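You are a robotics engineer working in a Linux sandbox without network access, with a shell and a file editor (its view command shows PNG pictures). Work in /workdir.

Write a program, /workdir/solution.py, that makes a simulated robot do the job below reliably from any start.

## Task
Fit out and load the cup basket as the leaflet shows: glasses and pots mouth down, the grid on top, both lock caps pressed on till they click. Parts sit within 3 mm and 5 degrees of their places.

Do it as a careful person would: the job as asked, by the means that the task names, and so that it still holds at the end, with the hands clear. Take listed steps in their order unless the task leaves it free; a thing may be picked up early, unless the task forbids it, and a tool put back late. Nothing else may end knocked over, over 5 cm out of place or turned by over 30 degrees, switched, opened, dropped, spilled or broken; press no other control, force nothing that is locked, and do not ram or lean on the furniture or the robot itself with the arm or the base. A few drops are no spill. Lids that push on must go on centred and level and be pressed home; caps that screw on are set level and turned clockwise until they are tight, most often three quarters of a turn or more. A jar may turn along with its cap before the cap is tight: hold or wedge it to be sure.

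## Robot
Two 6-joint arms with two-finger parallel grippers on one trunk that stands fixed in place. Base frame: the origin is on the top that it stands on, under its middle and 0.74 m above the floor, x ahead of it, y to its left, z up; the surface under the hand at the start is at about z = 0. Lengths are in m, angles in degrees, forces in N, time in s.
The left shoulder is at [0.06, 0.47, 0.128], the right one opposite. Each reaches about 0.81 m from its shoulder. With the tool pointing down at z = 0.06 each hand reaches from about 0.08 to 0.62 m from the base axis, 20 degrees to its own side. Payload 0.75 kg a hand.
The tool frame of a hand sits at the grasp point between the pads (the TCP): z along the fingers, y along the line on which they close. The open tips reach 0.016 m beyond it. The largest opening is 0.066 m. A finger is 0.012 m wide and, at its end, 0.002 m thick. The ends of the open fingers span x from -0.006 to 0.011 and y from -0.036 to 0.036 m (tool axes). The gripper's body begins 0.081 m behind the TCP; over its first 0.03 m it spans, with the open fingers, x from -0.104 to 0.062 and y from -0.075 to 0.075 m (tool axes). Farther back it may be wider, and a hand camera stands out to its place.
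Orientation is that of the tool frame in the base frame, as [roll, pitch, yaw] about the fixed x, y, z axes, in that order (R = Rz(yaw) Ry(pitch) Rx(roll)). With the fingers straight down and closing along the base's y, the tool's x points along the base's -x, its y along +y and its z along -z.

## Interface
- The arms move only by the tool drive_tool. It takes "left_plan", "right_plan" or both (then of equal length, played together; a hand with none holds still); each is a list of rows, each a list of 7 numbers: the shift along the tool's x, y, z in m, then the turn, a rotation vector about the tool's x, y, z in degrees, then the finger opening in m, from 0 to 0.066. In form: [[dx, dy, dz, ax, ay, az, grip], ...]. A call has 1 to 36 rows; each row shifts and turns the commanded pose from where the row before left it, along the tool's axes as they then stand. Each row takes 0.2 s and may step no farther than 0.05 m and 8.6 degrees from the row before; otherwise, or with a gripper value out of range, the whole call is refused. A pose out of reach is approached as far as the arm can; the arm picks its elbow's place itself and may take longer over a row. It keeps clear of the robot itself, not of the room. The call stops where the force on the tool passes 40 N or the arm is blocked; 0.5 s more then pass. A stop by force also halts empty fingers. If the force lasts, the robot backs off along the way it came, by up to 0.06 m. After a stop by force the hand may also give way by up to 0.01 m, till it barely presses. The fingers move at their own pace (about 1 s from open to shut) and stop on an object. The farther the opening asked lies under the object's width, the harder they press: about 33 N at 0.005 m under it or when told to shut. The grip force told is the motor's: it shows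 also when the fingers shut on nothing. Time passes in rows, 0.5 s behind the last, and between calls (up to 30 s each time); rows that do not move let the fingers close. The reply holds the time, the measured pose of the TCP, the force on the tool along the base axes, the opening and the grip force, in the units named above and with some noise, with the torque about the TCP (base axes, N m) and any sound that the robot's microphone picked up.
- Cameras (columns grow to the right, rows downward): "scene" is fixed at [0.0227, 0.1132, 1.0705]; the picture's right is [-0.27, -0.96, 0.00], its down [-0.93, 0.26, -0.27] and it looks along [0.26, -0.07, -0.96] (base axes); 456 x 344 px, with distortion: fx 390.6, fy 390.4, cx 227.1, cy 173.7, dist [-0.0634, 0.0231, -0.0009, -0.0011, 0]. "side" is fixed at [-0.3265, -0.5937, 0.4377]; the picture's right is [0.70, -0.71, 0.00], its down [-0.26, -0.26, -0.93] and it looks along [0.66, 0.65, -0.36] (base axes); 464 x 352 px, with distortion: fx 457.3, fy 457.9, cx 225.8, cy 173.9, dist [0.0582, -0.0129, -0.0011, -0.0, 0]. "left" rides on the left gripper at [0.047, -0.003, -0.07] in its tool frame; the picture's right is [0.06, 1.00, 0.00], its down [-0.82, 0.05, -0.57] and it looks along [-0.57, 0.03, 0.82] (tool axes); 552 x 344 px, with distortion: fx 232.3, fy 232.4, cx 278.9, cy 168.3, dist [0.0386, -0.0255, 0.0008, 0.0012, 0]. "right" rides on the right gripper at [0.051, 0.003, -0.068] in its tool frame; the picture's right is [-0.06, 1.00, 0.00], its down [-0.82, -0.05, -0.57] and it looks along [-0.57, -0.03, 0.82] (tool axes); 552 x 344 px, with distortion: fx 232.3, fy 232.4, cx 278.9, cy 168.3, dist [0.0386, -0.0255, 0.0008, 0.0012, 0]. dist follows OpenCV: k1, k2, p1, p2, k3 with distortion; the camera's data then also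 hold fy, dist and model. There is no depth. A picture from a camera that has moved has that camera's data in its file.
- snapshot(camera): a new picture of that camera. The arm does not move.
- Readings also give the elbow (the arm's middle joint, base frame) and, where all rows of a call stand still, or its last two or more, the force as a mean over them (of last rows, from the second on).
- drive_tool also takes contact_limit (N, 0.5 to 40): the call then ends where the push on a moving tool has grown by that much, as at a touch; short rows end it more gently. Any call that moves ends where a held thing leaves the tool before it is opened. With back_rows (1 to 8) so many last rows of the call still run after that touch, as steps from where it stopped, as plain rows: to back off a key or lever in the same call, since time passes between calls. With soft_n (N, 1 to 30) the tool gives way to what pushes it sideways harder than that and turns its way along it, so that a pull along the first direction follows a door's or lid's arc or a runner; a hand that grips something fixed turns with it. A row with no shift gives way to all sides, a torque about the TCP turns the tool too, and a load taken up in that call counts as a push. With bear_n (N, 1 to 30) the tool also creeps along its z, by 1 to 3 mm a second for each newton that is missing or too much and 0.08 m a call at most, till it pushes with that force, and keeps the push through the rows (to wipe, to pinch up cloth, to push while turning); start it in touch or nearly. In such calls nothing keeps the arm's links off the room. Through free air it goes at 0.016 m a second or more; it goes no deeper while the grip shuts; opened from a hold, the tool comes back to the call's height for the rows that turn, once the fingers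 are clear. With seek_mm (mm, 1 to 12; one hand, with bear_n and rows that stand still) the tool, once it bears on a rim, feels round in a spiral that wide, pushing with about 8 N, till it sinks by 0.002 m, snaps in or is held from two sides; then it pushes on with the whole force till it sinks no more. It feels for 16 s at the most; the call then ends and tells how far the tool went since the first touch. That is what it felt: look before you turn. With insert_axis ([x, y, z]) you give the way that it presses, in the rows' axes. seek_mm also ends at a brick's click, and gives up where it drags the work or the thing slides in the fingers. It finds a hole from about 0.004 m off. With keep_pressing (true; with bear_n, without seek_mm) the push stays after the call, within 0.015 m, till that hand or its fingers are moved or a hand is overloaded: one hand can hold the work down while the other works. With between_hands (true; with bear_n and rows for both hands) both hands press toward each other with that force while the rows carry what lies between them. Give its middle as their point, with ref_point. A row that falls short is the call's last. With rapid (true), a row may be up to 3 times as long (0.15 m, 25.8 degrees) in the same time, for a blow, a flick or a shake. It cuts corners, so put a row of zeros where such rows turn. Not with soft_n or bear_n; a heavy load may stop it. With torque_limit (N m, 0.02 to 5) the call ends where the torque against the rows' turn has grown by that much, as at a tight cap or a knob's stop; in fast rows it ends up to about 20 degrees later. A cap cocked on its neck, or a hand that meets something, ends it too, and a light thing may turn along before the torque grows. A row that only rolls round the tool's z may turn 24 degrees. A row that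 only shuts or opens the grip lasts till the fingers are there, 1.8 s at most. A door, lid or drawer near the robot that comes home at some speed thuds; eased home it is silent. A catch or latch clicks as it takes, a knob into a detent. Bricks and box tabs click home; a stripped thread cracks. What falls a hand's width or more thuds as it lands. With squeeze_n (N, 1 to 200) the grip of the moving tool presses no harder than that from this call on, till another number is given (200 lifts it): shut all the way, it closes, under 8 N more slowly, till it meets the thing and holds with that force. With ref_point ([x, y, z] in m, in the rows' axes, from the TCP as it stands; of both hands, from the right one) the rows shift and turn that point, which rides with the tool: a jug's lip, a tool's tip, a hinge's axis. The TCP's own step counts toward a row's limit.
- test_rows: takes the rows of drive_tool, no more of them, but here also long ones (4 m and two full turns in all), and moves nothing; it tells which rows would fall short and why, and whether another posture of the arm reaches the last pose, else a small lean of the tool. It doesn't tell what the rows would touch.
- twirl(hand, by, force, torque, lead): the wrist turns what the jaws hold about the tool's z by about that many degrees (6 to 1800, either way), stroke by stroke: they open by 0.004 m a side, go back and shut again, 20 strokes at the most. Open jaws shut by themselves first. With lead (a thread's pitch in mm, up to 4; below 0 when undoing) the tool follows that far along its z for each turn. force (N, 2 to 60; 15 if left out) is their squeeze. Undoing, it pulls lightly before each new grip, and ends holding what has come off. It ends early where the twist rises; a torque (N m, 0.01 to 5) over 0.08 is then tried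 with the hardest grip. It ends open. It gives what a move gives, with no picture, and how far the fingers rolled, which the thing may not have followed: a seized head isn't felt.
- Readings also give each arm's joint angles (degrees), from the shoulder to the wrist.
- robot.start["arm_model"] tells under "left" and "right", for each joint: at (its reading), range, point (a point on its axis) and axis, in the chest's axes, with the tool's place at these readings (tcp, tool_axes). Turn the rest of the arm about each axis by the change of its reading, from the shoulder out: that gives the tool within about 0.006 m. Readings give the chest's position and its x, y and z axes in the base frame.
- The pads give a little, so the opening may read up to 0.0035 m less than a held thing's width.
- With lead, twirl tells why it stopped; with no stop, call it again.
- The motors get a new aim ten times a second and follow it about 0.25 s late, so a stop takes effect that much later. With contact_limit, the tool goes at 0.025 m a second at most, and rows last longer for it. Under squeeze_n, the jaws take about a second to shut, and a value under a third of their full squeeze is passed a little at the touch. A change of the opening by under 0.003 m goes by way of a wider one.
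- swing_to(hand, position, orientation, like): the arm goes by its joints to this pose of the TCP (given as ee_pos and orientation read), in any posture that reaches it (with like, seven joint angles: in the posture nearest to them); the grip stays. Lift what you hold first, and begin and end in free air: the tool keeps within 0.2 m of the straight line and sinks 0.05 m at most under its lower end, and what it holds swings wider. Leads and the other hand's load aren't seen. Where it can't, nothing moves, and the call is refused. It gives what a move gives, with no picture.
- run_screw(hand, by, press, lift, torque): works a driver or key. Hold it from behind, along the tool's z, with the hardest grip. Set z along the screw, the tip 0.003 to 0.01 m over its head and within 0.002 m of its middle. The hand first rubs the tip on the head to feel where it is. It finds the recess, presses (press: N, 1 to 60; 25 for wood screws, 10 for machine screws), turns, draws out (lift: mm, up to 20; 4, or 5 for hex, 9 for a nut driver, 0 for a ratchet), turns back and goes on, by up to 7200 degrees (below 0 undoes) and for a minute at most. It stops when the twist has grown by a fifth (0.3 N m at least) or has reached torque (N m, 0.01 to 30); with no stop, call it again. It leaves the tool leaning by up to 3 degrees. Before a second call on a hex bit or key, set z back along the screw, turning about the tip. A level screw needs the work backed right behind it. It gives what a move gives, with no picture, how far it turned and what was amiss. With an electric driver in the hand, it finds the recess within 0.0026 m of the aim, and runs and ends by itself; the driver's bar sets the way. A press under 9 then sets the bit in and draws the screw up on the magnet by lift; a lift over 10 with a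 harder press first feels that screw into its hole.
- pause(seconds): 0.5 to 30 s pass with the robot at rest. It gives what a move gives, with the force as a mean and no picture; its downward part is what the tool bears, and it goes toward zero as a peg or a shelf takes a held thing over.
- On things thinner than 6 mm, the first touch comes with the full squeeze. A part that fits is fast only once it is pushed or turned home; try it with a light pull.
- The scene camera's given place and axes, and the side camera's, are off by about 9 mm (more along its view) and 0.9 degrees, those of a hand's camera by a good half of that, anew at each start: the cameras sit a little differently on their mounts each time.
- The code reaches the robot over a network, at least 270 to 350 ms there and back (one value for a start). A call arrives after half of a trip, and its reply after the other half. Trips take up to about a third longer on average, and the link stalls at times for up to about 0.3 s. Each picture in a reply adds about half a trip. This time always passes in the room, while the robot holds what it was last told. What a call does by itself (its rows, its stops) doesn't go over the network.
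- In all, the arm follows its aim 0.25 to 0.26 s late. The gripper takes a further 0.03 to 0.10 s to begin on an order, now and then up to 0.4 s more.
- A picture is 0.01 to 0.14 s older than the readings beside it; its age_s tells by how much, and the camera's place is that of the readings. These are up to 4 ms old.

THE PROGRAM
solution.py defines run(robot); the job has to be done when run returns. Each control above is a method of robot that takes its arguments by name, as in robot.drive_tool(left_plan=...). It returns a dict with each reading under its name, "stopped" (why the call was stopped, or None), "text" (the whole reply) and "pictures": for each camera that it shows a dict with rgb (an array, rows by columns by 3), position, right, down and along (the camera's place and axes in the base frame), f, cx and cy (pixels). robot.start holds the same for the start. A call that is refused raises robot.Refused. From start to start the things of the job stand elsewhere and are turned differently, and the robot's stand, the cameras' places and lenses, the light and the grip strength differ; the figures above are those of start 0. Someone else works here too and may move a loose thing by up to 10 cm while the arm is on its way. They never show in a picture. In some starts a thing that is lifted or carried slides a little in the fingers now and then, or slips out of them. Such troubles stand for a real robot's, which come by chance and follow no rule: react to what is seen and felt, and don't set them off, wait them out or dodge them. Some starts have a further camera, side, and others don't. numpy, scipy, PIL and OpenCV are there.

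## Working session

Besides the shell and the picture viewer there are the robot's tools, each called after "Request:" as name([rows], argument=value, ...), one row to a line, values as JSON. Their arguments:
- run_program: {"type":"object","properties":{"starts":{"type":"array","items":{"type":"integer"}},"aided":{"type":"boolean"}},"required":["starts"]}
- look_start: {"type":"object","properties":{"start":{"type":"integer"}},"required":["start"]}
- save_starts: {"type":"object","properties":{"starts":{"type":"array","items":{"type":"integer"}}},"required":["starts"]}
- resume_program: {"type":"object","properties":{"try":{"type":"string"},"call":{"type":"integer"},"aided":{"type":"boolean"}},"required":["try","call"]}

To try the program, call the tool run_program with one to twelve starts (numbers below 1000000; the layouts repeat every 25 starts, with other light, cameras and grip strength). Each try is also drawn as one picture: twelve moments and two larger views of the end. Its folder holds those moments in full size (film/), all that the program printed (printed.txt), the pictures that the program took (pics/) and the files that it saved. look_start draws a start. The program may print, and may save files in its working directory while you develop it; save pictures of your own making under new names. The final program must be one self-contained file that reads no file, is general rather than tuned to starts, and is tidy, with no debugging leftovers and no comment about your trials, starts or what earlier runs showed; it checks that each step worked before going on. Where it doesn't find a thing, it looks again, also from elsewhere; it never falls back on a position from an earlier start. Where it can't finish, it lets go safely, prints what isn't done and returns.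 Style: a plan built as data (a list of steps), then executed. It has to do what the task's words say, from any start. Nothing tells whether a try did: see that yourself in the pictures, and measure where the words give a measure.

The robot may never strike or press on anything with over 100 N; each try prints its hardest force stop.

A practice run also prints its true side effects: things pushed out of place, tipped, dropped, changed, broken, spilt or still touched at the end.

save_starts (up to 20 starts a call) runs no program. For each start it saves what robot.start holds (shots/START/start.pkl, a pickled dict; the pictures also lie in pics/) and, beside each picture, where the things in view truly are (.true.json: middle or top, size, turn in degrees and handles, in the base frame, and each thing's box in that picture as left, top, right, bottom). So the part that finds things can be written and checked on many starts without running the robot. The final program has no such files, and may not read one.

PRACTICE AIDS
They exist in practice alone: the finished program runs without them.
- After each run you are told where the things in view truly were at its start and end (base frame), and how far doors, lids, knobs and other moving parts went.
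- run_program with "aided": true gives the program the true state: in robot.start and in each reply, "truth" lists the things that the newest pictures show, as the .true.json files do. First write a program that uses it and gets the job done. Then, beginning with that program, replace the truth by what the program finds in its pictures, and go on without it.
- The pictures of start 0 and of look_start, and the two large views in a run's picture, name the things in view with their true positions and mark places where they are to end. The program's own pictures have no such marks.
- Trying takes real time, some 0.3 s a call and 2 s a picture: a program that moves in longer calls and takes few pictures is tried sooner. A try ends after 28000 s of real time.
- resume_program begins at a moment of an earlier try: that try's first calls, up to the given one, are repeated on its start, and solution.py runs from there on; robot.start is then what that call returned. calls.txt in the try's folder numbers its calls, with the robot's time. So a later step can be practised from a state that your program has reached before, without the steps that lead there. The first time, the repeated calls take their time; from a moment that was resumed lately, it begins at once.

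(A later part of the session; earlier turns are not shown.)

```bash
cd /workdir && wc -l src/*.py && cat src/a_geometry.py src/b_shapes.py
```

```text
   94 src/a_geometry.py
  215 src/b_shapes.py
  261 src/c_vision.py
  211 src/d_arm.py
  113 src/e_planner.py
  278 src/f_bench.py
  374 src/g_job.py
 1546 total
"""Fit out and load the cup basket as its leaflet shows.

Every part has an edge model that is fitted to the pictures. The arms first calibrate
themselves on the basket. Each step of PLAN then finds a part, picks it up, measures how it
sits in the fingers, sets it in its place and checks it there.

Lengths are in mm. A pose is a 4 x 4 matrix; a twist is a shift (mm) and a turn (mrad).
"""
import copy
import functools
import itertools
from collections import namedtuple

import cv2
import numpy as np
from scipy.optimize import least_squares
from scipy.spatial.transform import Rotation

cv2.setNumThreads(1)


class Trouble(Exception):
    """Something did not go as planned; the step has to be looked at anew."""


# ---------------------------------------------------------------- poses

norm = np.linalg.norm
inv = np.linalg.inv
X, Y, Z = np.eye(3)


def pose(rotation, position=(0, 0, 0)):
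    result = np.eye(4)
    result[:3, :3] = rotation
    result[:3, 3] = position
    return result


def shift(x=0.0, y=0.0, z=0.0):
    return pose(np.eye(3), (x, y, z))


def spin(vector):
    """The rotation matrix of a rotation vector in radians."""
    return cv2.Rodrigues(np.asarray(vector, float))[0]


def turn(axis, degrees):
    return pose(spin(axis * np.radians(degrees)))


def from_twist(twist):
    return pose(spin(twist[3:] / 1000), twist[:3])


def to_twist(frame):
    return np.r_[frame[:3, 3], 1000 * Rotation.from_matrix(frame[:3, :3]).as_rotvec()]


def carry(frame, points):
    return np.asarray(points) @ frame[:3, :3].T + frame[:3, 3]


def bearing(vector):
    return np.degrees(np.arctan2(vector[1], vector[0]))


def wrapped(degrees, period=360):
    return (degrees + period / 2) % period - period / 2


def tilt(frame):
    return np.degrees(np.arccos(np.clip(frame[2, 2], -1, 1)))


def apart(first, second):
    """How far two poses lie apart, seen from above."""
    return norm(first[:2, 3] - second[:2, 3])


def levelled(frame, z):
    return shift(frame[0, 3], frame[1, 3], z) @ turn(Z, bearing(frame[:, 0]))


def swivelled(frame, degrees):
    """The pose turned about the vertical through its own origin."""
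    return pose(spin(Z * np.radians(degrees)) @ frame[:3, :3], frame[:3, 3])


def lattice(*axes):
    return np.array(list(itertools.product(*axes)), float)


# ---------------------------------------------------------------- shapes
# An edge table has a row per point: place, tangent, and the way out of the body.

TABLE, RACK_TOP = 2.0, 7.0
FLOOR, RIM, POST_TOP, PIN_TOP, PIN_X, GRID_PLATE = 4.0, 40.5, 72.0, 92.0, 113.0, 5.0


def line(start, end, outward, spacing):
    start, end = np.array(start, float), np.array(end, float)
    length = norm(end - start)
    count = max(1, round(length / spacing))
    points = start + (np.arange(count)[:, None] + 0.5) / count * (end - start)
    return np.c_[points, np.tile(np.r_[(end - start) / length, outward], (count, 1))]


def border(corners, z, spacing, hole=False):
    """The edges of a level face whose corners run anticlockwise."""
    corners = [np.array([x, y, z]) for x, y in corners]
    return np.vstack([line(a, b, np.cross(b - a, -Z if hole else Z) / norm(b - a), spacing)
                      for a, b in zip(corners, corners[1:] + corners[:1])])


def oblong(half_x, half_y, x=0.0, y=0.0):
    return [(x + i * half_x, y + j * half_y) for i, j in ((1, 1), (-1, 1), (-1, -1), (1, -1))]


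def ring(radius, z, count, x=0.0, hole=False):
    angles = np.arange(count) * 2 * np.pi / count
    radial = np.c_[np.cos(angles), np.sin(angles), np.zeros(count)]
    return np.c_[radius * radial + (x, 0, z), np.cross(Z, radial), -radial if hole else radial]


def mesh(columns, rows, length, width, half_x, half_y, z):
    centres = lattice(((np.arange(columns) + 0.5) / columns - 0.5) * length,
                      ((np.arange(rows) + 0.5) / rows - 0.5) * width)
    return np.vstack([border(oblong(half_x, half_y, x, y), z, 20, hole=True) for x, y in centres])


def mirrored(boxes, axis):
    """The boxes (low corner, high corner) together with their mirror images."""
    boxes = np.array(boxes, float)
    return np.sort(np.concatenate([boxes, boxes * (1 - 2 * axis)]), axis=1)


# How a part is handled: the places for the pads, its width there, the opening to come with, how
# high over its place it may first touch, and how far off (x, y) it may be at that height.
Grip = namedtuple('Grip', 'points width opening entry play')


class Shape:
    """A kind of thing, with its origin under its middle.

    `outline` is the edge table it is searched by, `boxes` are the room it takes up, and
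    `turns` are the turns about its axis that leave it the same.
    """
    turns = (0, 180)

    def __init__(self, name, boxes, colour=None, outline=None, grip=None):
        self.name, self.colour, self.outline, self.grip = name, colour, outline, grip
        self.boxes = np.array(boxes, float)
        self.height = self.boxes[:, 1, 2].max()
        spacing = 12 if self.height < 100 else 25
        self.cloud = np.vstack([
            lattice(*[np.linspace(a, b, 1 + int(np.ceil((b - a - 4) / spacing))) for a, b in zip(*box)])
            for box in self.boxes])
        self.corners = np.vstack([lattice(*box.T) for box in self.boxes])
        self.radius = norm(self.cloud[:, :2], axis=1).max()

    def edges(self, eye):
        """The edges that show from a point given in the shape's frame."""
        return self.outline


class Divider(Shape):
    """An upright plate with a grip tab and two half slots, open upward or downward."""

    def __init__(self, name, colour, half, slot, slots_up):
        def notch(z, way):
            return [(slot + way * x, z + way * depth)
                    for x, depth in ((-4.6, 0), (-2.6, 3), (-2.6, 16), (2.6, 16), (2.6, 3), (4.6, 0))]

        corners = [(half, 0), (half, 32)]
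        corners = (corners + notch(32, -1) if slots_up else notch(0, 1) + corners) + [(18, 32), (14, 46)]
        corners += [(-x, z) for x, z in reversed(corners)]
        self.profile = border(corners, 0, 3.5)[:, [0, 2, 1, 3, 5, 4, 6, 8, 7]]
        top = np.vstack([border(oblong((half - 18) / 2, 2, side * (half + 18) / 2), 32, 4) for side in (1, -1)])
        super().__init__(name, [((-half, -2, 0), (half, 2, 32)), ((-16, -2, 32), (16, 2, 46))],
                         colour, top, grip=Grip([(0, 0, 34)], 4, 20, 37, (0.6, 1.5)))

    def edges(self, eye):
        """A face seen at a grazing angle shows no colour, so it counts as turned away."""
        found = []
        for face in (Y, -Y):
            rows = self.profile + np.r_[2 * face, 0, 0, 0, face]
            sight = eye - rows[:, :3]
            facing = sight @ face > 0.2 * norm(sight, axis=1)
            found.append(rows[facing != ((sight * self.profile[:, 6:]).sum(1) > 0)])
        return np.vstack(found)


class Perforated(Shape):
    """A thing with a mesh of holes that lie `pitch` apart; `rim` is the same thing without them."""

    def __init__(self, name, boxes, colour, outline, holes, pitch, thickness, grip):
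        super().__init__(name, boxes, colour, outline, grip)
        self.pitch, self.thickness, self.holes = pitch, thickness, []
        self.rim = copy.copy(self)
        self.holes = holes

    def edges(self, eye):
        """Where a side faces the eye, its lower edge bounds the colour."""
        rows = np.vstack([self.outline, *self.holes])
        rows[((eye - rows[:, :3]) * rows[:, 6:]).sum(1) > 0, 2] -= self.thickness
        return rows


class Round(Shape):
    """A body with a profile of (radius, height) pairs; the outer `fade` mm of its sides show no colour."""
    turns = tuple(range(0, 360, 15))

    def __init__(self, name, colour, profile, fade, grip):
        self.profile, self.fade = profile, fade
        foot, head, height = profile[0][0], profile[1][0], profile[-1][1]
        half = (foot + head) / 2
        super().__init__(name, [((-half, -half, 0), (half, half, height))], colour, ring(*profile[-2], 48), grip)
        self.cloud = np.vstack([ring(r, z, 16)[:, :3] for r, z in np.linspace((foot, 0), (head, height), 4)])
        self.radius = foot

    def edges(self, eye):
        found, facing_below = [], eye[2] < 0
        for (foot, low), (head, high) in zip(self.profile, self.profile[1:]):
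            slope = (foot - head) / (high - low)
            rows = ring(foot, low, 48)
            facing = ((eye - rows[:, :3]) * (rows[:, 6:] + slope * Z)).sum(1) > 0
            rows[:, 8] = slope if low else -1
            found.append(rows[facing != facing_below])
            facing_below = facing
            cosine = (foot - slope * (eye[2] - low)) / max(norm(eye[:2]), 1e-6)
            for side in (1, -1) if abs(cosine) < 0.7 and not low else ():
                radial = spin(Z * (np.arctan2(eye[1], eye[0]) + side * np.arccos(cosine)))[:, 0]
                found.append(line((foot - self.fade) * radial, (head - self.fade) * radial + high * Z, radial, foot / 6))
        top = ring(*self.profile[-1], 48)
        top[:, 8] = 1
        return np.vstack(found + [top[facing_below != (eye[2] > self.height)]])


def finger_shape(opening):
    """The outlines of the fingers as the hand's camera sees them, in the tool frame."""
    strokes = (((-2.4, 0.25, 13), (-21.6, 5.62, -40), -Y), ((9.05, 3.03, 13), (18, 22.94, -32), X),
               ((6.1, -0.05, 15.65), (-0.9, -0.09, 15.56), -Y))
    one = np.vstack([line(a, b, outward, 2) for a, b, outward in strokes])
    one[:, 1] += opening / 2
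    return Shape('fingers', [((0, 0, 900), (4, 4, 904))], 'dark', np.vstack([one, one * np.tile((1, -1, 1), 3)]))


@functools.lru_cache(maxsize=None)
def hand_shape(opening):
    """The room that a hand takes up, in the tool frame."""
    finger = np.array([((-4, 0, 8), (11, 5, 16)), ((-7, 0, 0), (12, 9, 8)), ((-12, 1, -15), (15, 15, 0)),
                       ((-27, 3, -81), (28, 26, -15))]) + Y * opening / 2
    body = [((30, -18, -111), (62, 18, -64)), ((-45, -75, -150), (45, 75, -81)),
            ((-110, -32, -170), (0, 32, -81)), ((-40, -45, -240), (40, 45, -150))]
    return Shape('hand', np.concatenate([mirrored(finger, Y), body]))


def grid_shape(name, z, under=()):
    """The grid with its underside at that height, on top of some boxes."""
    top = z + GRID_PLATE
    boxes = [((-x, -y, z), (x, y, top)) for x, y in ((102, 88), (113, 58), (124, 28))]
    corners = [(124, -25), (124, 25), (102, 88), (-102, 88), (-124, 25), (-124, -25), (-102, -88), (102, -88)]
    holes = [mesh(14, 12, 188, 160, 4.47, 4.47, top)] + [ring(4.6, top, 16, x, True) for x in (PIN_X, -PIN_X)]
    return Perforated(name, [*boxes, ((-30, -7, z), (30, 7, z + 33)), *under], 'blue', border(corners, top, 4),
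                      holes, (188 / 14, 160 / 12), GRID_PLATE, Grip([(0, 0, z + 17)], 14, 36, 20, (1, 1)))


BASKET = Perforated(
    'basket',
    np.concatenate([mirrored([((-104, 94, 0), (104, 98, RIM))], Y),
                    mirrored([((100, -98, 0), (104, 98, RIM)), ((103, -22, 0), (122, 22, POST_TOP)),
                              ((PIN_X - 4, -4, POST_TOP), (PIN_X + 4, 4, PIN_TOP))], X)]),
    'pale',
    np.vstack([border(oblong(104, 98), RIM, 5), border(oblong(100, 94), RIM, 5, hole=True)]
              + [border(oblong(9.5, 22, x), POST_TOP, 4) for x in (112.5, -112.5)]),
    [mesh(18, 16, 200, 188, 3.3, 3.6, FLOOR)], (200 / 18, 188 / 16), 0,
    Grip([(PIN_X, 0, 58)], 44, 62, 10, (2, 2)))
GRID = grid_shape('grid', 0)
COVERED_BASKET = grid_shape('covered basket', POST_TOP, BASKET.boxes)
LONG_DIVIDER = Divider('long divider', 'blue', 99, 34, slots_up=True)
CROSS_DIVIDER = Divider('cross divider', 'yellow', 93, 32, slots_up=False)
CREAM_POT = Round('cream pot', 'grey', ((24, 0), (18.9, 54.5), (17.8, 57), (15.3, 58.1)), 0.1,
                  Grip([(0, 0, 43), (0, 0, 47)], 40.5, 58, 46, (1, 1)))
SAUCE_POT = Round('sauce pot', 'grey', ((24, 0), (19, 53.4), (18.2, 55.4), (16.2, 56.2)), 0.3,
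                  Grip([(0, 0, 43), (0, 0, 47)], 40.5, 58, 46, (1, 1)))
GLASS = Round('shot glass', 'green', ((23.9, 0), (17.1, 60.3), (16.7, 61.3), (15.7, 61.7)), 0.4,
              Grip([(0, 0, 46), (0, 0, 52)], 38.5, 58, 46, (1, 1)))
CAP = Round('lock cap', 'red', ((10.9, 0), (10.9, 11.7), (9.1, 17.9)), 0.0, Grip([(0, 0, 11)], 21.5, 40, 15, (0.7, 0.7)))
LEAFLET = Shape('leaflet', [((-10, -218, 0), (-6, 218, 330))], 'paper',
                np.vstack([line((0, -210, 0), (0, 210, 0), -Z, 5)]
                          + [line(210 * side, 210 * side + 200 * Z, side, 5) for side in (Y, -Y)]))
LEAFLET_LEAN = 30
RACK = Shape('rack', [((-68, -22, -5), (68, 22, 14))])
MAST = Shape('mast', [((-50, -50, 0), (50, 50, 50)), ((-50, -30, 50), (30, 30, 400))])
ARM_BASE = Shape('arm base', [((-100, -95, 0), (95, 95, 20)), ((-60, -60, 20), (60, 60, 170))])
CUPS = (CREAM_POT, SAUCE_POT, GLASS)
DIVIDERS = (LONG_DIVIDER, CROSS_DIVIDER)
STOCK = {GRID: 1, LONG_DIVIDER: 2, CROSS_DIVIDER: 2, GLASS: 3, CREAM_POT: 3, SAUCE_POT: 3, CAP: 2}


class Thing:
    """A shape at a pose. Pictures bore out `support` of its edge points, which is the share `quality`."""

    def __init__(self, shape, frame, quality=1.0, support=0):
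        self.shape, self.frame, self.quality, self.support = shape, frame, quality, support
```

```bash
cd /workdir && cat src/c_vision.py
```

```text
# ---------------------------------------------------------------- vision

# A shape is brighter than its surroundings in its channel; in 'grey' it may be darker too.
CHANNELS = {
    'grey': lambda r, g, b: (r + g + b) / 3,
    'dark': lambda r, g, b: -(r + g + b) / 3,
    'pale': lambda r, g, b: np.minimum(r + g, g + b) / 2 - abs(r - b) / 4,
    'paper': lambda r, g, b: 2 * r + 2 * g - 3.5 * b,
    'blue': lambda r, g, b: np.maximum(b - r, 0),
    'yellow': lambda r, g, b: np.maximum(np.minimum(r, g) - b, 0),
    'green': lambda r, g, b: 2 * np.maximum(g - np.maximum(r, b), 0),
    'red': lambda r, g, b: np.maximum(np.minimum(r - g, r - 2 * g + b), 0),
}
FINGER_HULLS = ([(8.7, 0, 15.8), (-1.6, 0, 15.8), (8.7, 2.2, 15.8), (18.6, 24.5, -35), (-28, 7.5, -58), (18, 6, -58)],
                [(18, 5, -35), (18.6, 25, -35), (27, 23, -47), (29, 22, -53), (26, 22, -60), (19, 22, -62),
                 (27, 6, -47), (-28, 7.5, -60)])


def sample(image, pixels):
    flat = pixels.reshape(len(pixels), -1, 2).astype(np.float32)
    values = cv2.remap(image, flat, None, cv2.INTER_LINEAR, borderMode=cv2.BORDER_REPLICATE)
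    return values.reshape(pixels.shape[:-1] + image.shape[2:])


def hidden(eye, points, things):
    """Which points lie behind one of the things, seen from the eye."""
    result = np.zeros(len(points), bool)
    for thing in things:
        local = inv(thing.frame)
        starts = carry(local, points).T
        rays = carry(local, eye)[:, None] - starts + 1e-9
        skin = 1 / norm(rays, axis=0)
        for low, high in thing.shape.boxes:
            a, b = (low[:, None] - starts) / rays, (high[:, None] - starts) / rays
            result |= np.minimum(np.maximum(a, b).min(0), 1) > np.maximum(np.minimum(a, b).max(0), skin)
    return result


class Shot:
    """A picture with the pose of its camera."""

    def __init__(self, picture, frame=None):
        self.picture = picture
        self.frame = self.told_frame(picture) if frame is None else frame
        rgb = picture['rgb'].astype(np.float32)
        few = rgb[::4, ::4].reshape(-1, 3) + 1
        brightness = few.mean(1)
        plain = (brightness > np.percentile(brightness, 30)) & (few.max(1) < 250) & (np.ptp(few, axis=1) < 0.3 * brightness)
        cast = np.median(few[plain] / brightness[plain, None], axis=0) if plain.any() else np.ones(3, np.float32)
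        self.rgb = rgb / cast
        self.blocked = np.ones(rgb.shape[:2], np.uint8)
        self.blocked[4:-4, 4:-4] = 0
        self.covers = []
        self.channels = {}

    @staticmethod
    def told_frame(picture):
        axes = np.array([picture['right'], picture['down'], picture['along']], float).T
        return pose(Rotation.from_matrix(axes).as_matrix(), 1000 * np.array(picture['position']))

    @property
    def eye(self):
        return self.frame[:3, 3]

    def block_fingers(self, tool, opening):
        mask = np.zeros_like(self.blocked)
        for hull, side in itertools.product(FINGER_HULLS, (1, -1)):
            corners = (np.array(hull) + Y * opening / 2) * (1, side, 1)
            points = np.vstack([corners + share * (corner - corners) for corner in corners for share in (0, 0.25, 0.5)])
            pixels = np.clip(self.project(carry(tool, points)), -2000, 2000).astype(np.int32)
            cv2.fillConvexPoly(mask, cv2.convexHull(pixels), 1)
        self.blocked |= cv2.dilate(mask, np.ones((7, 7), np.uint8))

    def project(self, points):
        local = (points - self.eye) @ self.frame[:3, :3]
        depth = np.maximum(local[..., 2], 1)
        x, y = local[..., 0] / depth, local[..., 1] / depth
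        lens = self.picture
        k1, k2, p1, p2 = lens.get('dist', (0, 0, 0, 0))[:4]
        r2 = np.minimum(x * x + y * y, 2.6)
        gain = 1 + k1 * r2 + k2 * r2 * r2 + 2 * p1 * np.clip(y, -2, 2) + 2 * p2 * np.clip(x, -2, 2)
        return np.stack([lens['f'] * (x * gain + p2 * r2) + lens['cx'],
                         lens.get('fy', lens['f']) * (y * gain + p1 * r2) + lens['cy']], -1)

    def shows(self, pixels):
        height, width = self.blocked.shape
        rows = np.clip(pixels[..., 1], 0, height - 1).astype(int)
        return self.blocked[rows, np.clip(pixels[..., 0], 0, width - 1).astype(int)] == 0

    def channel(self, colour):
        if colour not in self.channels:
            self.channels[colour] = cv2.GaussianBlur(CHANNELS[colour](*cv2.split(self.rgb)), (0, 0), 0.6)
        return self.channels[colour]

    def trace(self, shape, frame, covers=()):
        """The shape's visible edge points (its own frame), their pixels and outward normals."""
        rows = shape.edges(carry(inv(frame), self.eye))
        rows = rows[self.shows(self.project(carry(frame, rows[:, :3])))]
        covers = [*covers, *self.covers] + ([Thing(shape, frame)] if isinstance(shape, Perforated) else [])
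        rows = rows[~hidden(self.eye, carry(frame, rows[:, :3]), covers)]
        pixels, ahead, outside = (self.project(carry(frame, rows[:, :3] + 0.1 * step))
                                  for step in (0, rows[:, 3:6], rows[:, 6:]))
        return rows[:, :3], pixels, outward_normals(ahead - pixels, outside - pixels)

    def edge_offsets(self, colour, pixels, normals, span):
        """How far along each normal the likeliest edge lies (pixels); nan where there is none."""
        steps = np.arange(-span - 1, span + 1.01, 0.5)
        probes = pixels[:, None] + steps[:, None] * normals[:, None]
        sideways = (normals[:, ::-1] * (1, -1))[:, None]
        profile = sum(sample(self.channel(colour), probes + k * sideways) for k in (-1, 0, 1)) / 3
        fall = profile[:, :-2] - profile[:, 2:]
        if colour == 'grey':
            fall = abs(fall)
        before, here, after, steps = fall[:, :-2], fall[:, 1:-1], fall[:, 2:], steps[2:-2]
        merit = np.where((here >= before) & (here > after) & (here > 2.5), here, 0) ** 0.5
        best = (np.arange(len(pixels)), (merit * np.exp(-0.5 * (steps / span) ** 2)).argmax(1))
        bend = np.minimum(before[best] - 2 * here[best] + after[best], -1e-6)
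        return np.where(merit[best] > 0, steps[best[1]] + 0.25 * (before[best] - after[best]) / bend, np.nan)


def outward_normals(tangents, outward):
    normals = tangents[:, 1::-1] * (1, -1)
    normals /= norm(normals, axis=1)[:, None] + 1e-12
    return normals * np.sign((normals * outward[:, :2]).sum(1))[:, None]


def edge_field(image, colour, blur):
    """Per pixel, the way out of the bright side as a complex number that saturates with contrast."""
    smooth = cv2.GaussianBlur(image, (0, 0), blur)
    slope = -(cv2.Sobel(smooth, -1, 1, 0) + 1j * cv2.Sobel(smooth, -1, 0, 1)) / 8
    return unsigned(slope / (abs(slope) + 2.5 / blur), colour)


def unsigned(ways, colour):
    """Directions with their angle doubled where either side of an edge may be the bright one."""
    return ways * ways / (abs(ways) + 1e-9) if colour == 'grey' else ways


def sweep(shot, shape, guess, span, swivels=(0,), count=1, grain=1.0):
    """Slide and swivel the outline about the guess; the best (score, pose) pairs, best first."""
    rows = shape.outline
    level = np.median(carry(guess, rows[:, :3])[:, 2])
    centre = np.r_[guess[:2, 3], level]
    cell = grain * max(norm(shot.eye - centre) / shot.picture['f'], shape.radius / 100)

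    def flattened(points):
        return (shot.eye + (points - shot.eye) * ((level - shot.eye[2]) / (points[:, 2:] - shot.eye[2])))[:, :2]

    stencils = []
    for degrees in swivels:
        points, ahead, outside = (flattened(carry(swivelled(guess, degrees), rows[:, :3] + 0.1 * step))
                                  for step in (0, rows[:, 3:6], rows[:, 6:]))
        ways = unsigned(outward_normals(ahead - points, outside - points) @ (1, 1j), shape.colour)
        stencils.append((np.round((points - centre[:2]) / cell).astype(int), ways))
    margin, slide = max(abs(cells).max() for cells, _ in stencils), int(span / cell) + 1
    ticks = np.arange(-margin - slide, margin + slide + 1) * cell
    pixels = shot.project(np.stack(np.broadcast_arrays(ticks, ticks[:, None], 0), -1) + centre)
    field = edge_field(sample(shot.channel(shape.colour), pixels), shape.colour, 1.0) * shot.shows(pixels)
    field = np.dstack([field.real, field.imag]).astype(np.float32)
    scores = np.full((2 * slide + 1,) * 2, -1, np.float32)
    angles = np.zeros_like(scores)
    for degrees, (cells, ways) in zip(swivels, stencils):
        stencil = np.zeros((2 * margin + 1, 2 * margin + 1, 2), np.float32)
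        np.add.at(stencil, (cells[:, 1] + margin, cells[:, 0] + margin), np.c_[ways.real, ways.imag] / len(ways))
        score = cv2.matchTemplate(field, stencil, cv2.TM_CCORR)
        angles[score > scores] = degrees
        scores = np.maximum(score, scores)
    peaks = []
    for _ in range(count):
        row, column = np.unravel_index(scores.argmax(), scores.shape)
        frame = shift((column - slide) * cell, (row - slide) * cell) @ swivelled(guess, angles[row, column])
        peaks.append((float(scores[row, column]), frame))
        covered = (carry(frame, shape.cloud)[:, :2] - centre[:2]) / cell + slide
        hull = cv2.convexHull(np.vstack([covered, (column, row)]).astype(np.int32))
        cv2.fillConvexPoly(scores, hull, -1)
        cv2.polylines(scores, [hull], True, -1, int(16 / cell) + 1)
    return peaks


def best_of(shots, shape, frames, covers=(), lead=0.0):
    """Of poses near the first one, the one whose edges agree best with the pictures; the first has a lead."""
    frames = np.array(frames)
    scores = np.r_[lead, np.zeros(len(frames) - 1)]
    for shot in shots:
        points, _, normals = shot.trace(shape, frames[0], covers)
        if len(points):
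            stride = 1 + len(points) // 300 * 2
            points, ways = points[::stride], unsigned(normals[::stride] @ (1, 1j), shape.colour)
            field = edge_field(shot.channel(shape.colour), shape.colour, 1.5) * (shot.blocked == 0)
            pixels = shot.project(points @ frames[:, :3, :3].transpose(0, 2, 1) + frames[:, None, :3, 3])
            values = sample(np.dstack([field.real, field.imag]).astype(np.float32), pixels)
            scores += values[..., 0] @ ways.real + values[..., 1] @ ways.imag
    return frames[scores.argmax()]


def adjust(sightings, slack, spans):
    """Find the values with which shapes lie best on the edges in pictures.

    A sighting is a shot, a shape, its pose as a function of the values, and what may cover it.
    `slack` is how far each value may be from zero. Returns the values and, for each sighting,
    how many of its edge points were found and how many should show.
    """
    def misses(values):
        return [((shot.project(carry(pose_at(values), points)) - targets) * normals).sum(1)
                for (shot, _, pose_at, _), (points, targets, normals) in zip(sightings, matches)]

    values, stiffness = np.zeros(len(slack)), np.diag(1 / np.square(slack))
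    for span in spans:
        matches, visible = [], []
        for shot, shape, pose_at, covers in sightings:
            points, pixels, normals = shot.trace(shape, pose_at(values), covers)
            offsets = shot.edge_offsets(shape.colour, pixels, normals, span) if len(points) else np.zeros(0)
            found = ~np.isnan(offsets)
            matches.append((points[found], (pixels + offsets[:, None] * normals)[found], normals[found]))
            visible.append(len(points))
        errors = np.concatenate(misses(values))
        slopes = np.stack([np.concatenate(misses(values + step)) - errors for step in 0.01 * np.eye(len(slack))], 1) / 0.01
        for _ in range(4):
            weighted = slopes.T / (1 + (3 * errors / span) ** 2) / 0.6 ** 2
            step = -np.linalg.solve(weighted @ slopes + stiffness, weighted @ errors + stiffness @ values)
            values, errors = values + step, errors + slopes @ step
    return values, np.array([(abs(errors) < 0.8).sum() for errors in misses(values)]), np.array(visible)


def twisted(frame, twist, pivot=(0, 0, 0)):
    """The pose moved by a twist about a pivot, both given in its own frame."""
    return frame @ shift(*pivot) @ from_twist(twist) @ shift(*np.negative(pivot))


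def fit(shots, shape, guess, slack, covers=(), spans=(3, 2, 1.5), pivot=(0, 0, 0)):
    """Refine a pose that may be off by the twist `slack`."""
    twist, found, visible = adjust([(shot, shape, lambda twist: twisted(guess, twist, pivot), covers) for shot in shots],
                                   slack, spans)
    return Thing(shape, twisted(guess, twist, pivot), found.sum() / max(visible.sum(), 0.2 * len(shape.outline)), found.sum())


def slid(frame, slides):
    """Copies of the pose, slid along its own axes."""
    frames = np.tile(frame, (len(slides), 1, 1))
    frames[:, :3, 3] = carry(frame, slides)
    return frames


def around_zero(low, high, step):
    return np.r_[0:high + step / 2:step, -step:low - step / 2:-step]


def nudged(frame, along, across, step):
    """The pose, followed by copies that are slid along its x and y."""
    return slid(frame, lattice(around_zero(-along, along, step), around_zero(-across, across, step), (0,)))


def track_mesh(shot, shape, guess, covers):
    """Fit a perforated thing close to the guess; its rim tells the true fit from one that is a mesh off."""
    frame = best_of([shot], shape, nudged(guess, 6, 6, 1), covers)
    frame = fit([shot], shape, frame, (2, 2, 3, 10, 10, 10), covers, spans=(4, 3, 2)).frame
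    meshes = [frame @ shift(*slide) for slide in lattice((0, -1, 1), (0, -1, 1)) * shape.pitch]
    frame = best_of([shot], shape.rim, meshes, covers, lead=4)
    return fit([shot], shape, frame, (1, 1, 1, 5, 5, 5), covers, spans=(2, 1.5))
```

```bash
cd /workdir && cat src/d_arm.py src/e_planner.py
```

```text
# ---------------------------------------------------------------- arms

DOWN = np.diag([-1.0, 1.0, -1.0])
TOOL_AXES = np.array([[0, 0, 1], [0, 1, 0], [-1, 0, 0]], float)
PAD = np.array([3.0, 0.0, 10.0])
WIDE = 66.0
WRIST_REACH = 590.0
JOINT_LOW = np.radians([-170, 12, 0, -100, 12, -165])
JOINT_HIGH = np.radians([170, 175, 155, 100, 121, 165])


def leaning(degrees):
    """A tool pointing down, its fingers swung forward along x by that much."""
    return spin(-Y * np.radians(degrees)) @ DOWN


class Arm:
    """One arm. Its joints read a little off and trail their command; both are made up for here."""

    def __init__(self, robot, name, pair):
        self.robot, self.name, self.pair = robot, name, pair
        start = robot.start
        model = start['arm_model'][name]
        shoulder, elbow, wrist, tcp = 1000 * np.array([model['point'][i] for i in (1, 3, 5)] + [model['tcp']])
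        self.links = norm([elbow - shoulder, wrist - elbow, tcp - wrist], axis=1)
        self.shoulder = shoulder + 1000 * np.array(start['chest position'])
        self.side = np.sign(self.shoulder[1])
        self.offsets = np.zeros(6)
        self.trim = np.zeros(6)
        self.mount = None
        self.load = None
        self.opening = WIDE
        self.note(start)
        self.aim = self.reading
        self.aim_known = False

    def note(self, reply):
        angles = reply[f'{self.name}_orientation']
        self.reading = pose(Rotation.from_euler('xyz', angles, degrees=True).as_matrix(),
                            1000 * np.array(reply[f'{self.name}_ee_pos']))
        self.joints = self.inverse(self.reading)
        self.width = 1000 * reply[f'{self.name}_grip_width']
        self.force = np.array(reply[f'{self.name}_force'])

    def holds(self, shape):
        return max(shape.grip.width - 7, 1) < self.width < shape.grip.width + 4

    @property
    def tool(self):
        return self.forward(self.joints + self.offsets)

    def bulk(self, tool):
        """The hand and its load as things, with the tool at the given pose."""
        if self.load is None:
            return [Thing(hand_shape(round(self.opening)), tool)]
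        return [Thing(hand_shape(round(self.load.shape.grip.width)), tool), Thing(self.load.shape, tool @ self.load.frame)]

    def forward(self, joints):
        waist, lift, bend, roll, pitch, twirl = joints
        upper = spin(Z * waist) @ spin(-Y * lift)
        fore = upper @ spin(Y * bend)
        hand = fore @ spin(X * roll) @ spin(Y * pitch) @ spin(X * twirl)
        return pose(hand @ TOOL_AXES, self.shoulder + self.links @ [upper[:, 0], fore[:, 0], hand[:, 0]])

    def wrist(self, tool):
        """The wrist's place, from the shoulder."""
        return tool[:3, 3] - self.links[2] * tool[:3, 2] - self.shoulder

    def inverse(self, tool):
        upper, fore, _ = self.links
        wrist = self.wrist(tool)
        bend = np.arccos(np.clip((wrist @ wrist - upper ** 2 - fore ** 2) / (2 * upper * fore), -1, 1))
        lift = np.arctan2(wrist[2], norm(wrist[:2])) + np.arctan2(fore * np.sin(bend), upper + fore * np.cos(bend))
        waist = np.arctan2(wrist[1], wrist[0])
        rest = (spin(Z * waist) @ spin(Y * (bend - lift))).T @ tool[:3, :3] @ TOOL_AXES.T
        return np.array([waist, lift, bend, np.arctan2(rest[1, 0], -rest[2, 0]),
                         np.arccos(np.clip(rest[0, 0], -1, 1)), np.arctan2(rest[0, 1], rest[0, 2])])

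    def reaches(self, tool, spare=0.0):
        wrist = self.wrist(tool)
        if norm(wrist) > WRIST_REACH - spare or norm(wrist[:2]) < 120:
            return False
        joints = self.inverse(tool) - self.offsets
        return bool(np.all((JOINT_LOW < joints) & (joints < JOINT_HIGH)))

    def drawn_in(self, tool):
        """The pose, brought toward the shoulder as far as is needed to reach it."""
        wrist = self.wrist(tool)
        allowed = np.sqrt((WRIST_REACH + 5) ** 2 - wrist[2] ** 2)
        return shift(*wrist[:2] * min(0, allowed / norm(wrist[:2]) - 1)) @ tool

    def lag(self, joints, ways):
        """How far each joint trails its command when it moves the given way (-1 to 1)."""
        reach = norm(self.wrist(self.forward(joints))[:2]) / 500
        sag = np.array([0, 1.35 * reach - 0.18, -0.55, 0, -0.05, 0])
        friction = np.array([0.1, 0.86 * reach - 0.05, 0.35, 0.1, 0.15, 0.1])
        return np.radians(sag + friction * ways) + self.trim

    def resync(self):
        """Give the robot a command that is known exactly."""
        aim = self.forward(self.joints + self.lag(self.joints, np.zeros(6)))
        aim = self.drawn_in(aim)
        angles = Rotation.from_matrix(aim[:3, :3]).as_euler('xyz', degrees=True).round(1)
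        position = (aim[:3, 3] / 1000).round(4)
        try:
            reply = self.robot.swing_to(hand=self.name, position=position.tolist(), orientation=angles.tolist())
        except self.robot.Refused:
            return
        for arm in self.pair:
            arm.note(reply)
        self.aim = pose(Rotation.from_euler('xyz', angles, degrees=True).as_matrix(), 1000 * position)
        self.aim_known = not reply['stopped']

    def drive(self, aims):
        """Send commanded poses, one per row; returns the replies' text."""
        heard, aims = '', list(aims)
        while aims:
            rows = []
            while aims and len(rows) < 36:
                twist = to_twist(inv(self.aim) @ aims[0])
                excess = max(norm(twist[:3]) / 45, norm(twist[3:]) / 140)
                if excess > 1:
                    twist /= np.ceil(excess)
                else:
                    aims.pop(0)
                metres, degrees = (twist[:3] / 1000).round(4), np.degrees(twist[3:] / 1000).round(2)
                self.aim = self.aim @ pose(spin(np.radians(degrees)), 1000 * metres)
                rows.append([*metres.tolist(), *degrees.tolist(), round(float(self.opening) / 1000, 4)])
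            try:
                reply = self.robot.drive_tool(**{f'{self.name}_plan': rows})
                for arm in self.pair:
                    arm.note(reply)
                heard += reply['text']
                problem = reply['stopped'] or ('out of reach' in reply['text'] and 'a pose was out of reach')
            except self.robot.Refused as refusal:
                problem = str(refusal)
            if problem:
                self.aim = self.forward(self.joints + self.lag(self.joints, np.zeros(6)))
                self.aim_known = False
                raise Trouble(f'the {self.name} arm stopped: {problem}')
        return heard

    def follow(self, tools):
        """Take the tool through poses, one per row, leading each joint by its lag."""
        path = [self.joints] + [self.inverse(self.drawn_in(tool)) - self.offsets for tool in tools]
        return self.drive([self.forward(joints + self.lag(joints, np.tanh((joints - path[max(i - 3, 0)]) / 0.0015)))
                           for i, joints in enumerate(path[1:])])

    def creep(self, *stations, pace=4.0):
        """Go straight to each of some poses close by, at so many mm a row."""
        tools = []
        for start, end in zip((self.tool, *stations), stations):
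            twist = to_twist(inv(start) @ end)
            count = 1 + int(max(norm(twist[:3]), norm(twist[3:]) / 8) / pace)
            tools += [start @ from_twist(twist * (i + 1) / count) for i in range(count)]
        return self.follow(tools)

    def settle(self, tool, within, point=PAD, pace=4.0):
        """Creep to a pose till a point of the tool frame is within so many mm of where it should be."""
        tool = self.drawn_in(tool)
        for count in range(8):
            self.creep(tool, pace=pace)
            miss = np.r_[carry(tool, point) - carry(self.tool, point), to_twist(tool @ inv(self.tool))[3:]]
            if norm(miss * (1, 1, 0.25, 0.02, 0.02, 0.06)) < within:
                return
            if count and norm(miss[:3]) > 7:
                raise Trouble(f'something is in the way of the {self.name} hand')
            self.trim = np.clip(self.trim + 0.35 * (self.inverse(tool) - self.offsets - self.joints), -0.012, 0.012)

    def grip(self, opening):
        self.opening = opening
        self.drive([self.aim] * 3)

    def snap(self):
        picture = self.robot.snapshot(camera=self.name)['pictures'][self.name]
        if self.mount is None:
            self.mount = inv(self.reading) @ Shot.told_frame(picture)
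        return self.shot_of(picture)

    def shot_of(self, picture):
        shot = Shot(picture, self.tool @ self.mount)
        shot.block_fingers(self.tool, self.width)
        return shot

    def fit_mount(self, pictures):
        """Find how the camera truly sits on the hand, from the fingers in its pictures."""
        shots = [Shot(picture, self.mount) for picture in pictures]
        fingers = finger_shape(self.width)
        steps = np.r_[0:13:1.5, -12:0:1.5]
        frame = best_of(shots, fingers, [shift(*self.mount[:3, :3] @ step) for step in lattice(steps, steps, steps * 1.3)])
        found = fit(shots, fingers, frame, (3, 3, 3, 6, 6, 6), spans=(6, 4, 3, 2, 2), pivot=self.mount[:3, 3])
        if found.quality < 0.6:
            raise Trouble(f'the {self.name} fingers are not made out')
        self.mount = inv(found.frame) @ self.mount

    def fit_offsets(self, views, basket):
        """Find the joints' offsets from (joint readings, basket seen from the tool) pairs.

        Returns the basket's pose and the worst misfit.
        """
        def misfits(values):
            frame = inv(basket @ from_twist(np.r_[values[6:8], 0, 0, 0, values[8]]))
            return np.concatenate([
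                to_twist(frame @ self.forward(joints + values[:6] / 1000) @ seen) * (1, 1, 1, 0.1, 0.1, 0.2)
                for joints, seen in views] + [0.3 * values / (6, 6, 6, 40, 40, 40, 200, 200, 200)])

        best = least_squares(misfits, np.zeros(9), method='lm', max_nfev=60)
        self.offsets = best.x[:6] / 1000
        return basket @ from_twist(np.r_[best.x[6:8], 0, 0, 0, best.x[8]]), abs(best.fun[:-9]).max()


# ---------------------------------------------------------------- planning

SAFE_HEIGHT = 112.0
RELEASE = 7.0
LOOK_BACK = shift(0, 25, -120)
LEANS = (0, 10, -10, 20, -20, 28, 35)

# A way to hold a part: the part's pose, turned to suit, and the tool's pose in the part's frame.
Hold = namedtuple('Hold', 'cost frame tool')


def cloud_of(things):
    return np.vstack([carry(thing.frame, thing.shape.cloud) for thing in things])


def lowest(things):
    return min(carry(thing.frame, thing.shape.corners)[:, 2].min() for thing in things)


def clearance(things, cloud):
    """How far the things keep from a cloud of points, up to 40 mm."""
    least = 40.0
    for thing in things:
        low, high = thing.shape.boxes.transpose(1, 0, 2)
        local = (cloud - thing.frame[:3, 3]) @ thing.frame[:3, :3]
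        local = local[np.all((low.min(0) - 40 < local) & (local < high.max(0) + 40), axis=1), None]
        outside = np.maximum(low - local, local - high)
        least = (norm(np.maximum(outside, 0), axis=2) + np.minimum(outside.max(2), 0)).min(initial=least)
    return least


def joint_path(arm, stations):
    """Poses a row apart that lead through the stations, given as joint angles."""
    tools = []
    for start, end in zip(stations, stations[1:]):
        marks = [arm.forward(joints) for joints in np.linspace(start, end, 5)]
        twists = np.array([to_twist(inv(a) @ b) for a, b in zip(marks, marks[1:])])
        rows = max(norm(twists[:, :3], axis=1).sum() / 28, norm(twists[:, 3:], axis=1).sum() / 100)
        shares = np.linspace(0, 1, int(np.ceil(rows - 0.001)) + 1)[1:]
        shares -= 0.06 * np.sin(2 * np.pi * shares)
        tools += [arm.forward(start + share * (end - start)) for share in shares]
    return tools


def route(arm, goal, cloud):
    """The freest way to the goal. Longer ways pass over everything that may stand on the table."""
    ends = [arm.tool, arm.drawn_in(goal)]
    margins = np.array([min(clearance(arm.bulk(tool), cloud), 22) - 2 for tool in ends])

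    def station(tool, height, tuck):
        wrist = arm.wrist(tool)[:2]
        raised = arm.drawn_in(shift(z=max(0, height - lowest(arm.bulk(tool)))) @ tool)
        return arm.inverse(shift(*-wrist * np.clip(tuck, 0, max(norm(wrist) - 220, 0)) / norm(wrist)) @ raised)

    def freedom(tool):
        bulk, distances = arm.bulk(tool), np.array([apart(tool, end) for end in ends])
        if distances.min() > 45 and lowest(bulk) < SAFE_HEIGHT - 8:
            return 0
        return (clearance(bulk, cloud) + 3) / max(min(20, *(margins + distances / 10)) + 3, 0.1)

    best = (0.35, None)
    for height, tuck in [(0, 0)] + list(itertools.product((SAFE_HEIGHT, 160, 220), (0, 40, 100, 180))):
        first, last = ([station(tool, height, min(tuck, 30)), station(tool, height, tuck)] for tool in ends)
        tools = joint_path(arm, [arm.inverse(ends[0]), *first, *last[::-1], arm.inverse(ends[1])])
        best = max(best, (min(map(freedom, tools), default=1), tools), key=lambda option: option[0])
        if best[0] >= 1:
            break
    if best[1] is None:
        raise Trouble(f'the {arm.name} arm has no free way')
    return best[1]


def viewpoint(arm, target, distance, dip, things, heading=None):
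    """A free tool pose whose camera looks at the target from about that distance, dip and heading."""
    radial = bearing(target - arm.shoulder)
    cloud = cloud_of(things)
    tall = [thing for thing in things if thing.shape in (LEAFLET, MAST)]
    options = lattice(radial + arm.side * np.arange(-48, 85, 12), range(30, 91, 8),
                      distance * np.array([0.85, 1, 1.15, 1.3, 1.5]), (17, 25))
    off_heading = options[:, 0] - radial if heading is None else 2 * wrapped(options[:, 0] - heading, 180)
    costs = (off_heading / 40) ** 2 + (((options[:, 1:] - (dip, distance, 17)) / (12, 45, 8)) ** 2).sum(1)
    for azimuth, slope, length, off_axis in options[np.argsort(costs + abs(options[:, 0] - radial) / 60)]:
        rotation = spin(Z * np.radians(azimuth)) @ leaning(90 - slope - off_axis)
        eye = target - length * rotation @ spin(-Y * np.radians(off_axis)) @ Z
        tool = pose(rotation, eye - rotation @ arm.mount[:3, 3])
        if (arm.reaches(tool) and lowest(arm.bulk(tool)) > SAFE_HEIGHT and clearance(arm.bulk(tool), cloud) > 38
                and not hidden(eye, target + lattice((-40, 40), (-40, 40), (0,)), tall).all()):
            return tool
    raise Trouble(f'the {arm.name} hand has no view of {target.round()}')


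def grips_of(shape):
    """The (cost, tool pose in the shape's frame) pairs with which a shape can be held."""
    return [((lean / 14) ** 2 + 3 * rank, shift(*point) @ pose(leaning(lean)) @ shift(*-PAD))
            for rank, point in enumerate(shape.grip.points) for lean in LEANS]


def best_hold(arm, shape, frame, grip, cloud, taking, spare=0.0):
    """The best turn of a grip for taking a part from a pose or leaving it there; None if none will do."""
    hand = hand_shape(round(shape.grip.opening if taking else shape.grip.width + RELEASE))
    holds = []
    for degrees in shape.turns:
        tool = frame @ turn(Z, degrees) @ grip
        raised = shift(z=shape.grip.entry + 4) @ tool
        if arm.reaches(raised, spare) and arm.reaches(tool):
            away = arm.drawn_in(tool @ LOOK_BACK if taking else shift(z=20) @ raised)
            gap = clearance([Thing(hand, tool)], cloud)
            if gap > 3 and clearance([Thing(hand, raised), Thing(hand, away)], cloud) > 8:
                joints = arm.inverse(raised)
                holds.append(Hold(60 / gap + joints[5] ** 2 / 3 + 0.6 / joints[2] ** 2, frame @ turn(Z, degrees), grip))
    return min(holds, key=lambda hold: hold.cost, default=None)
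```

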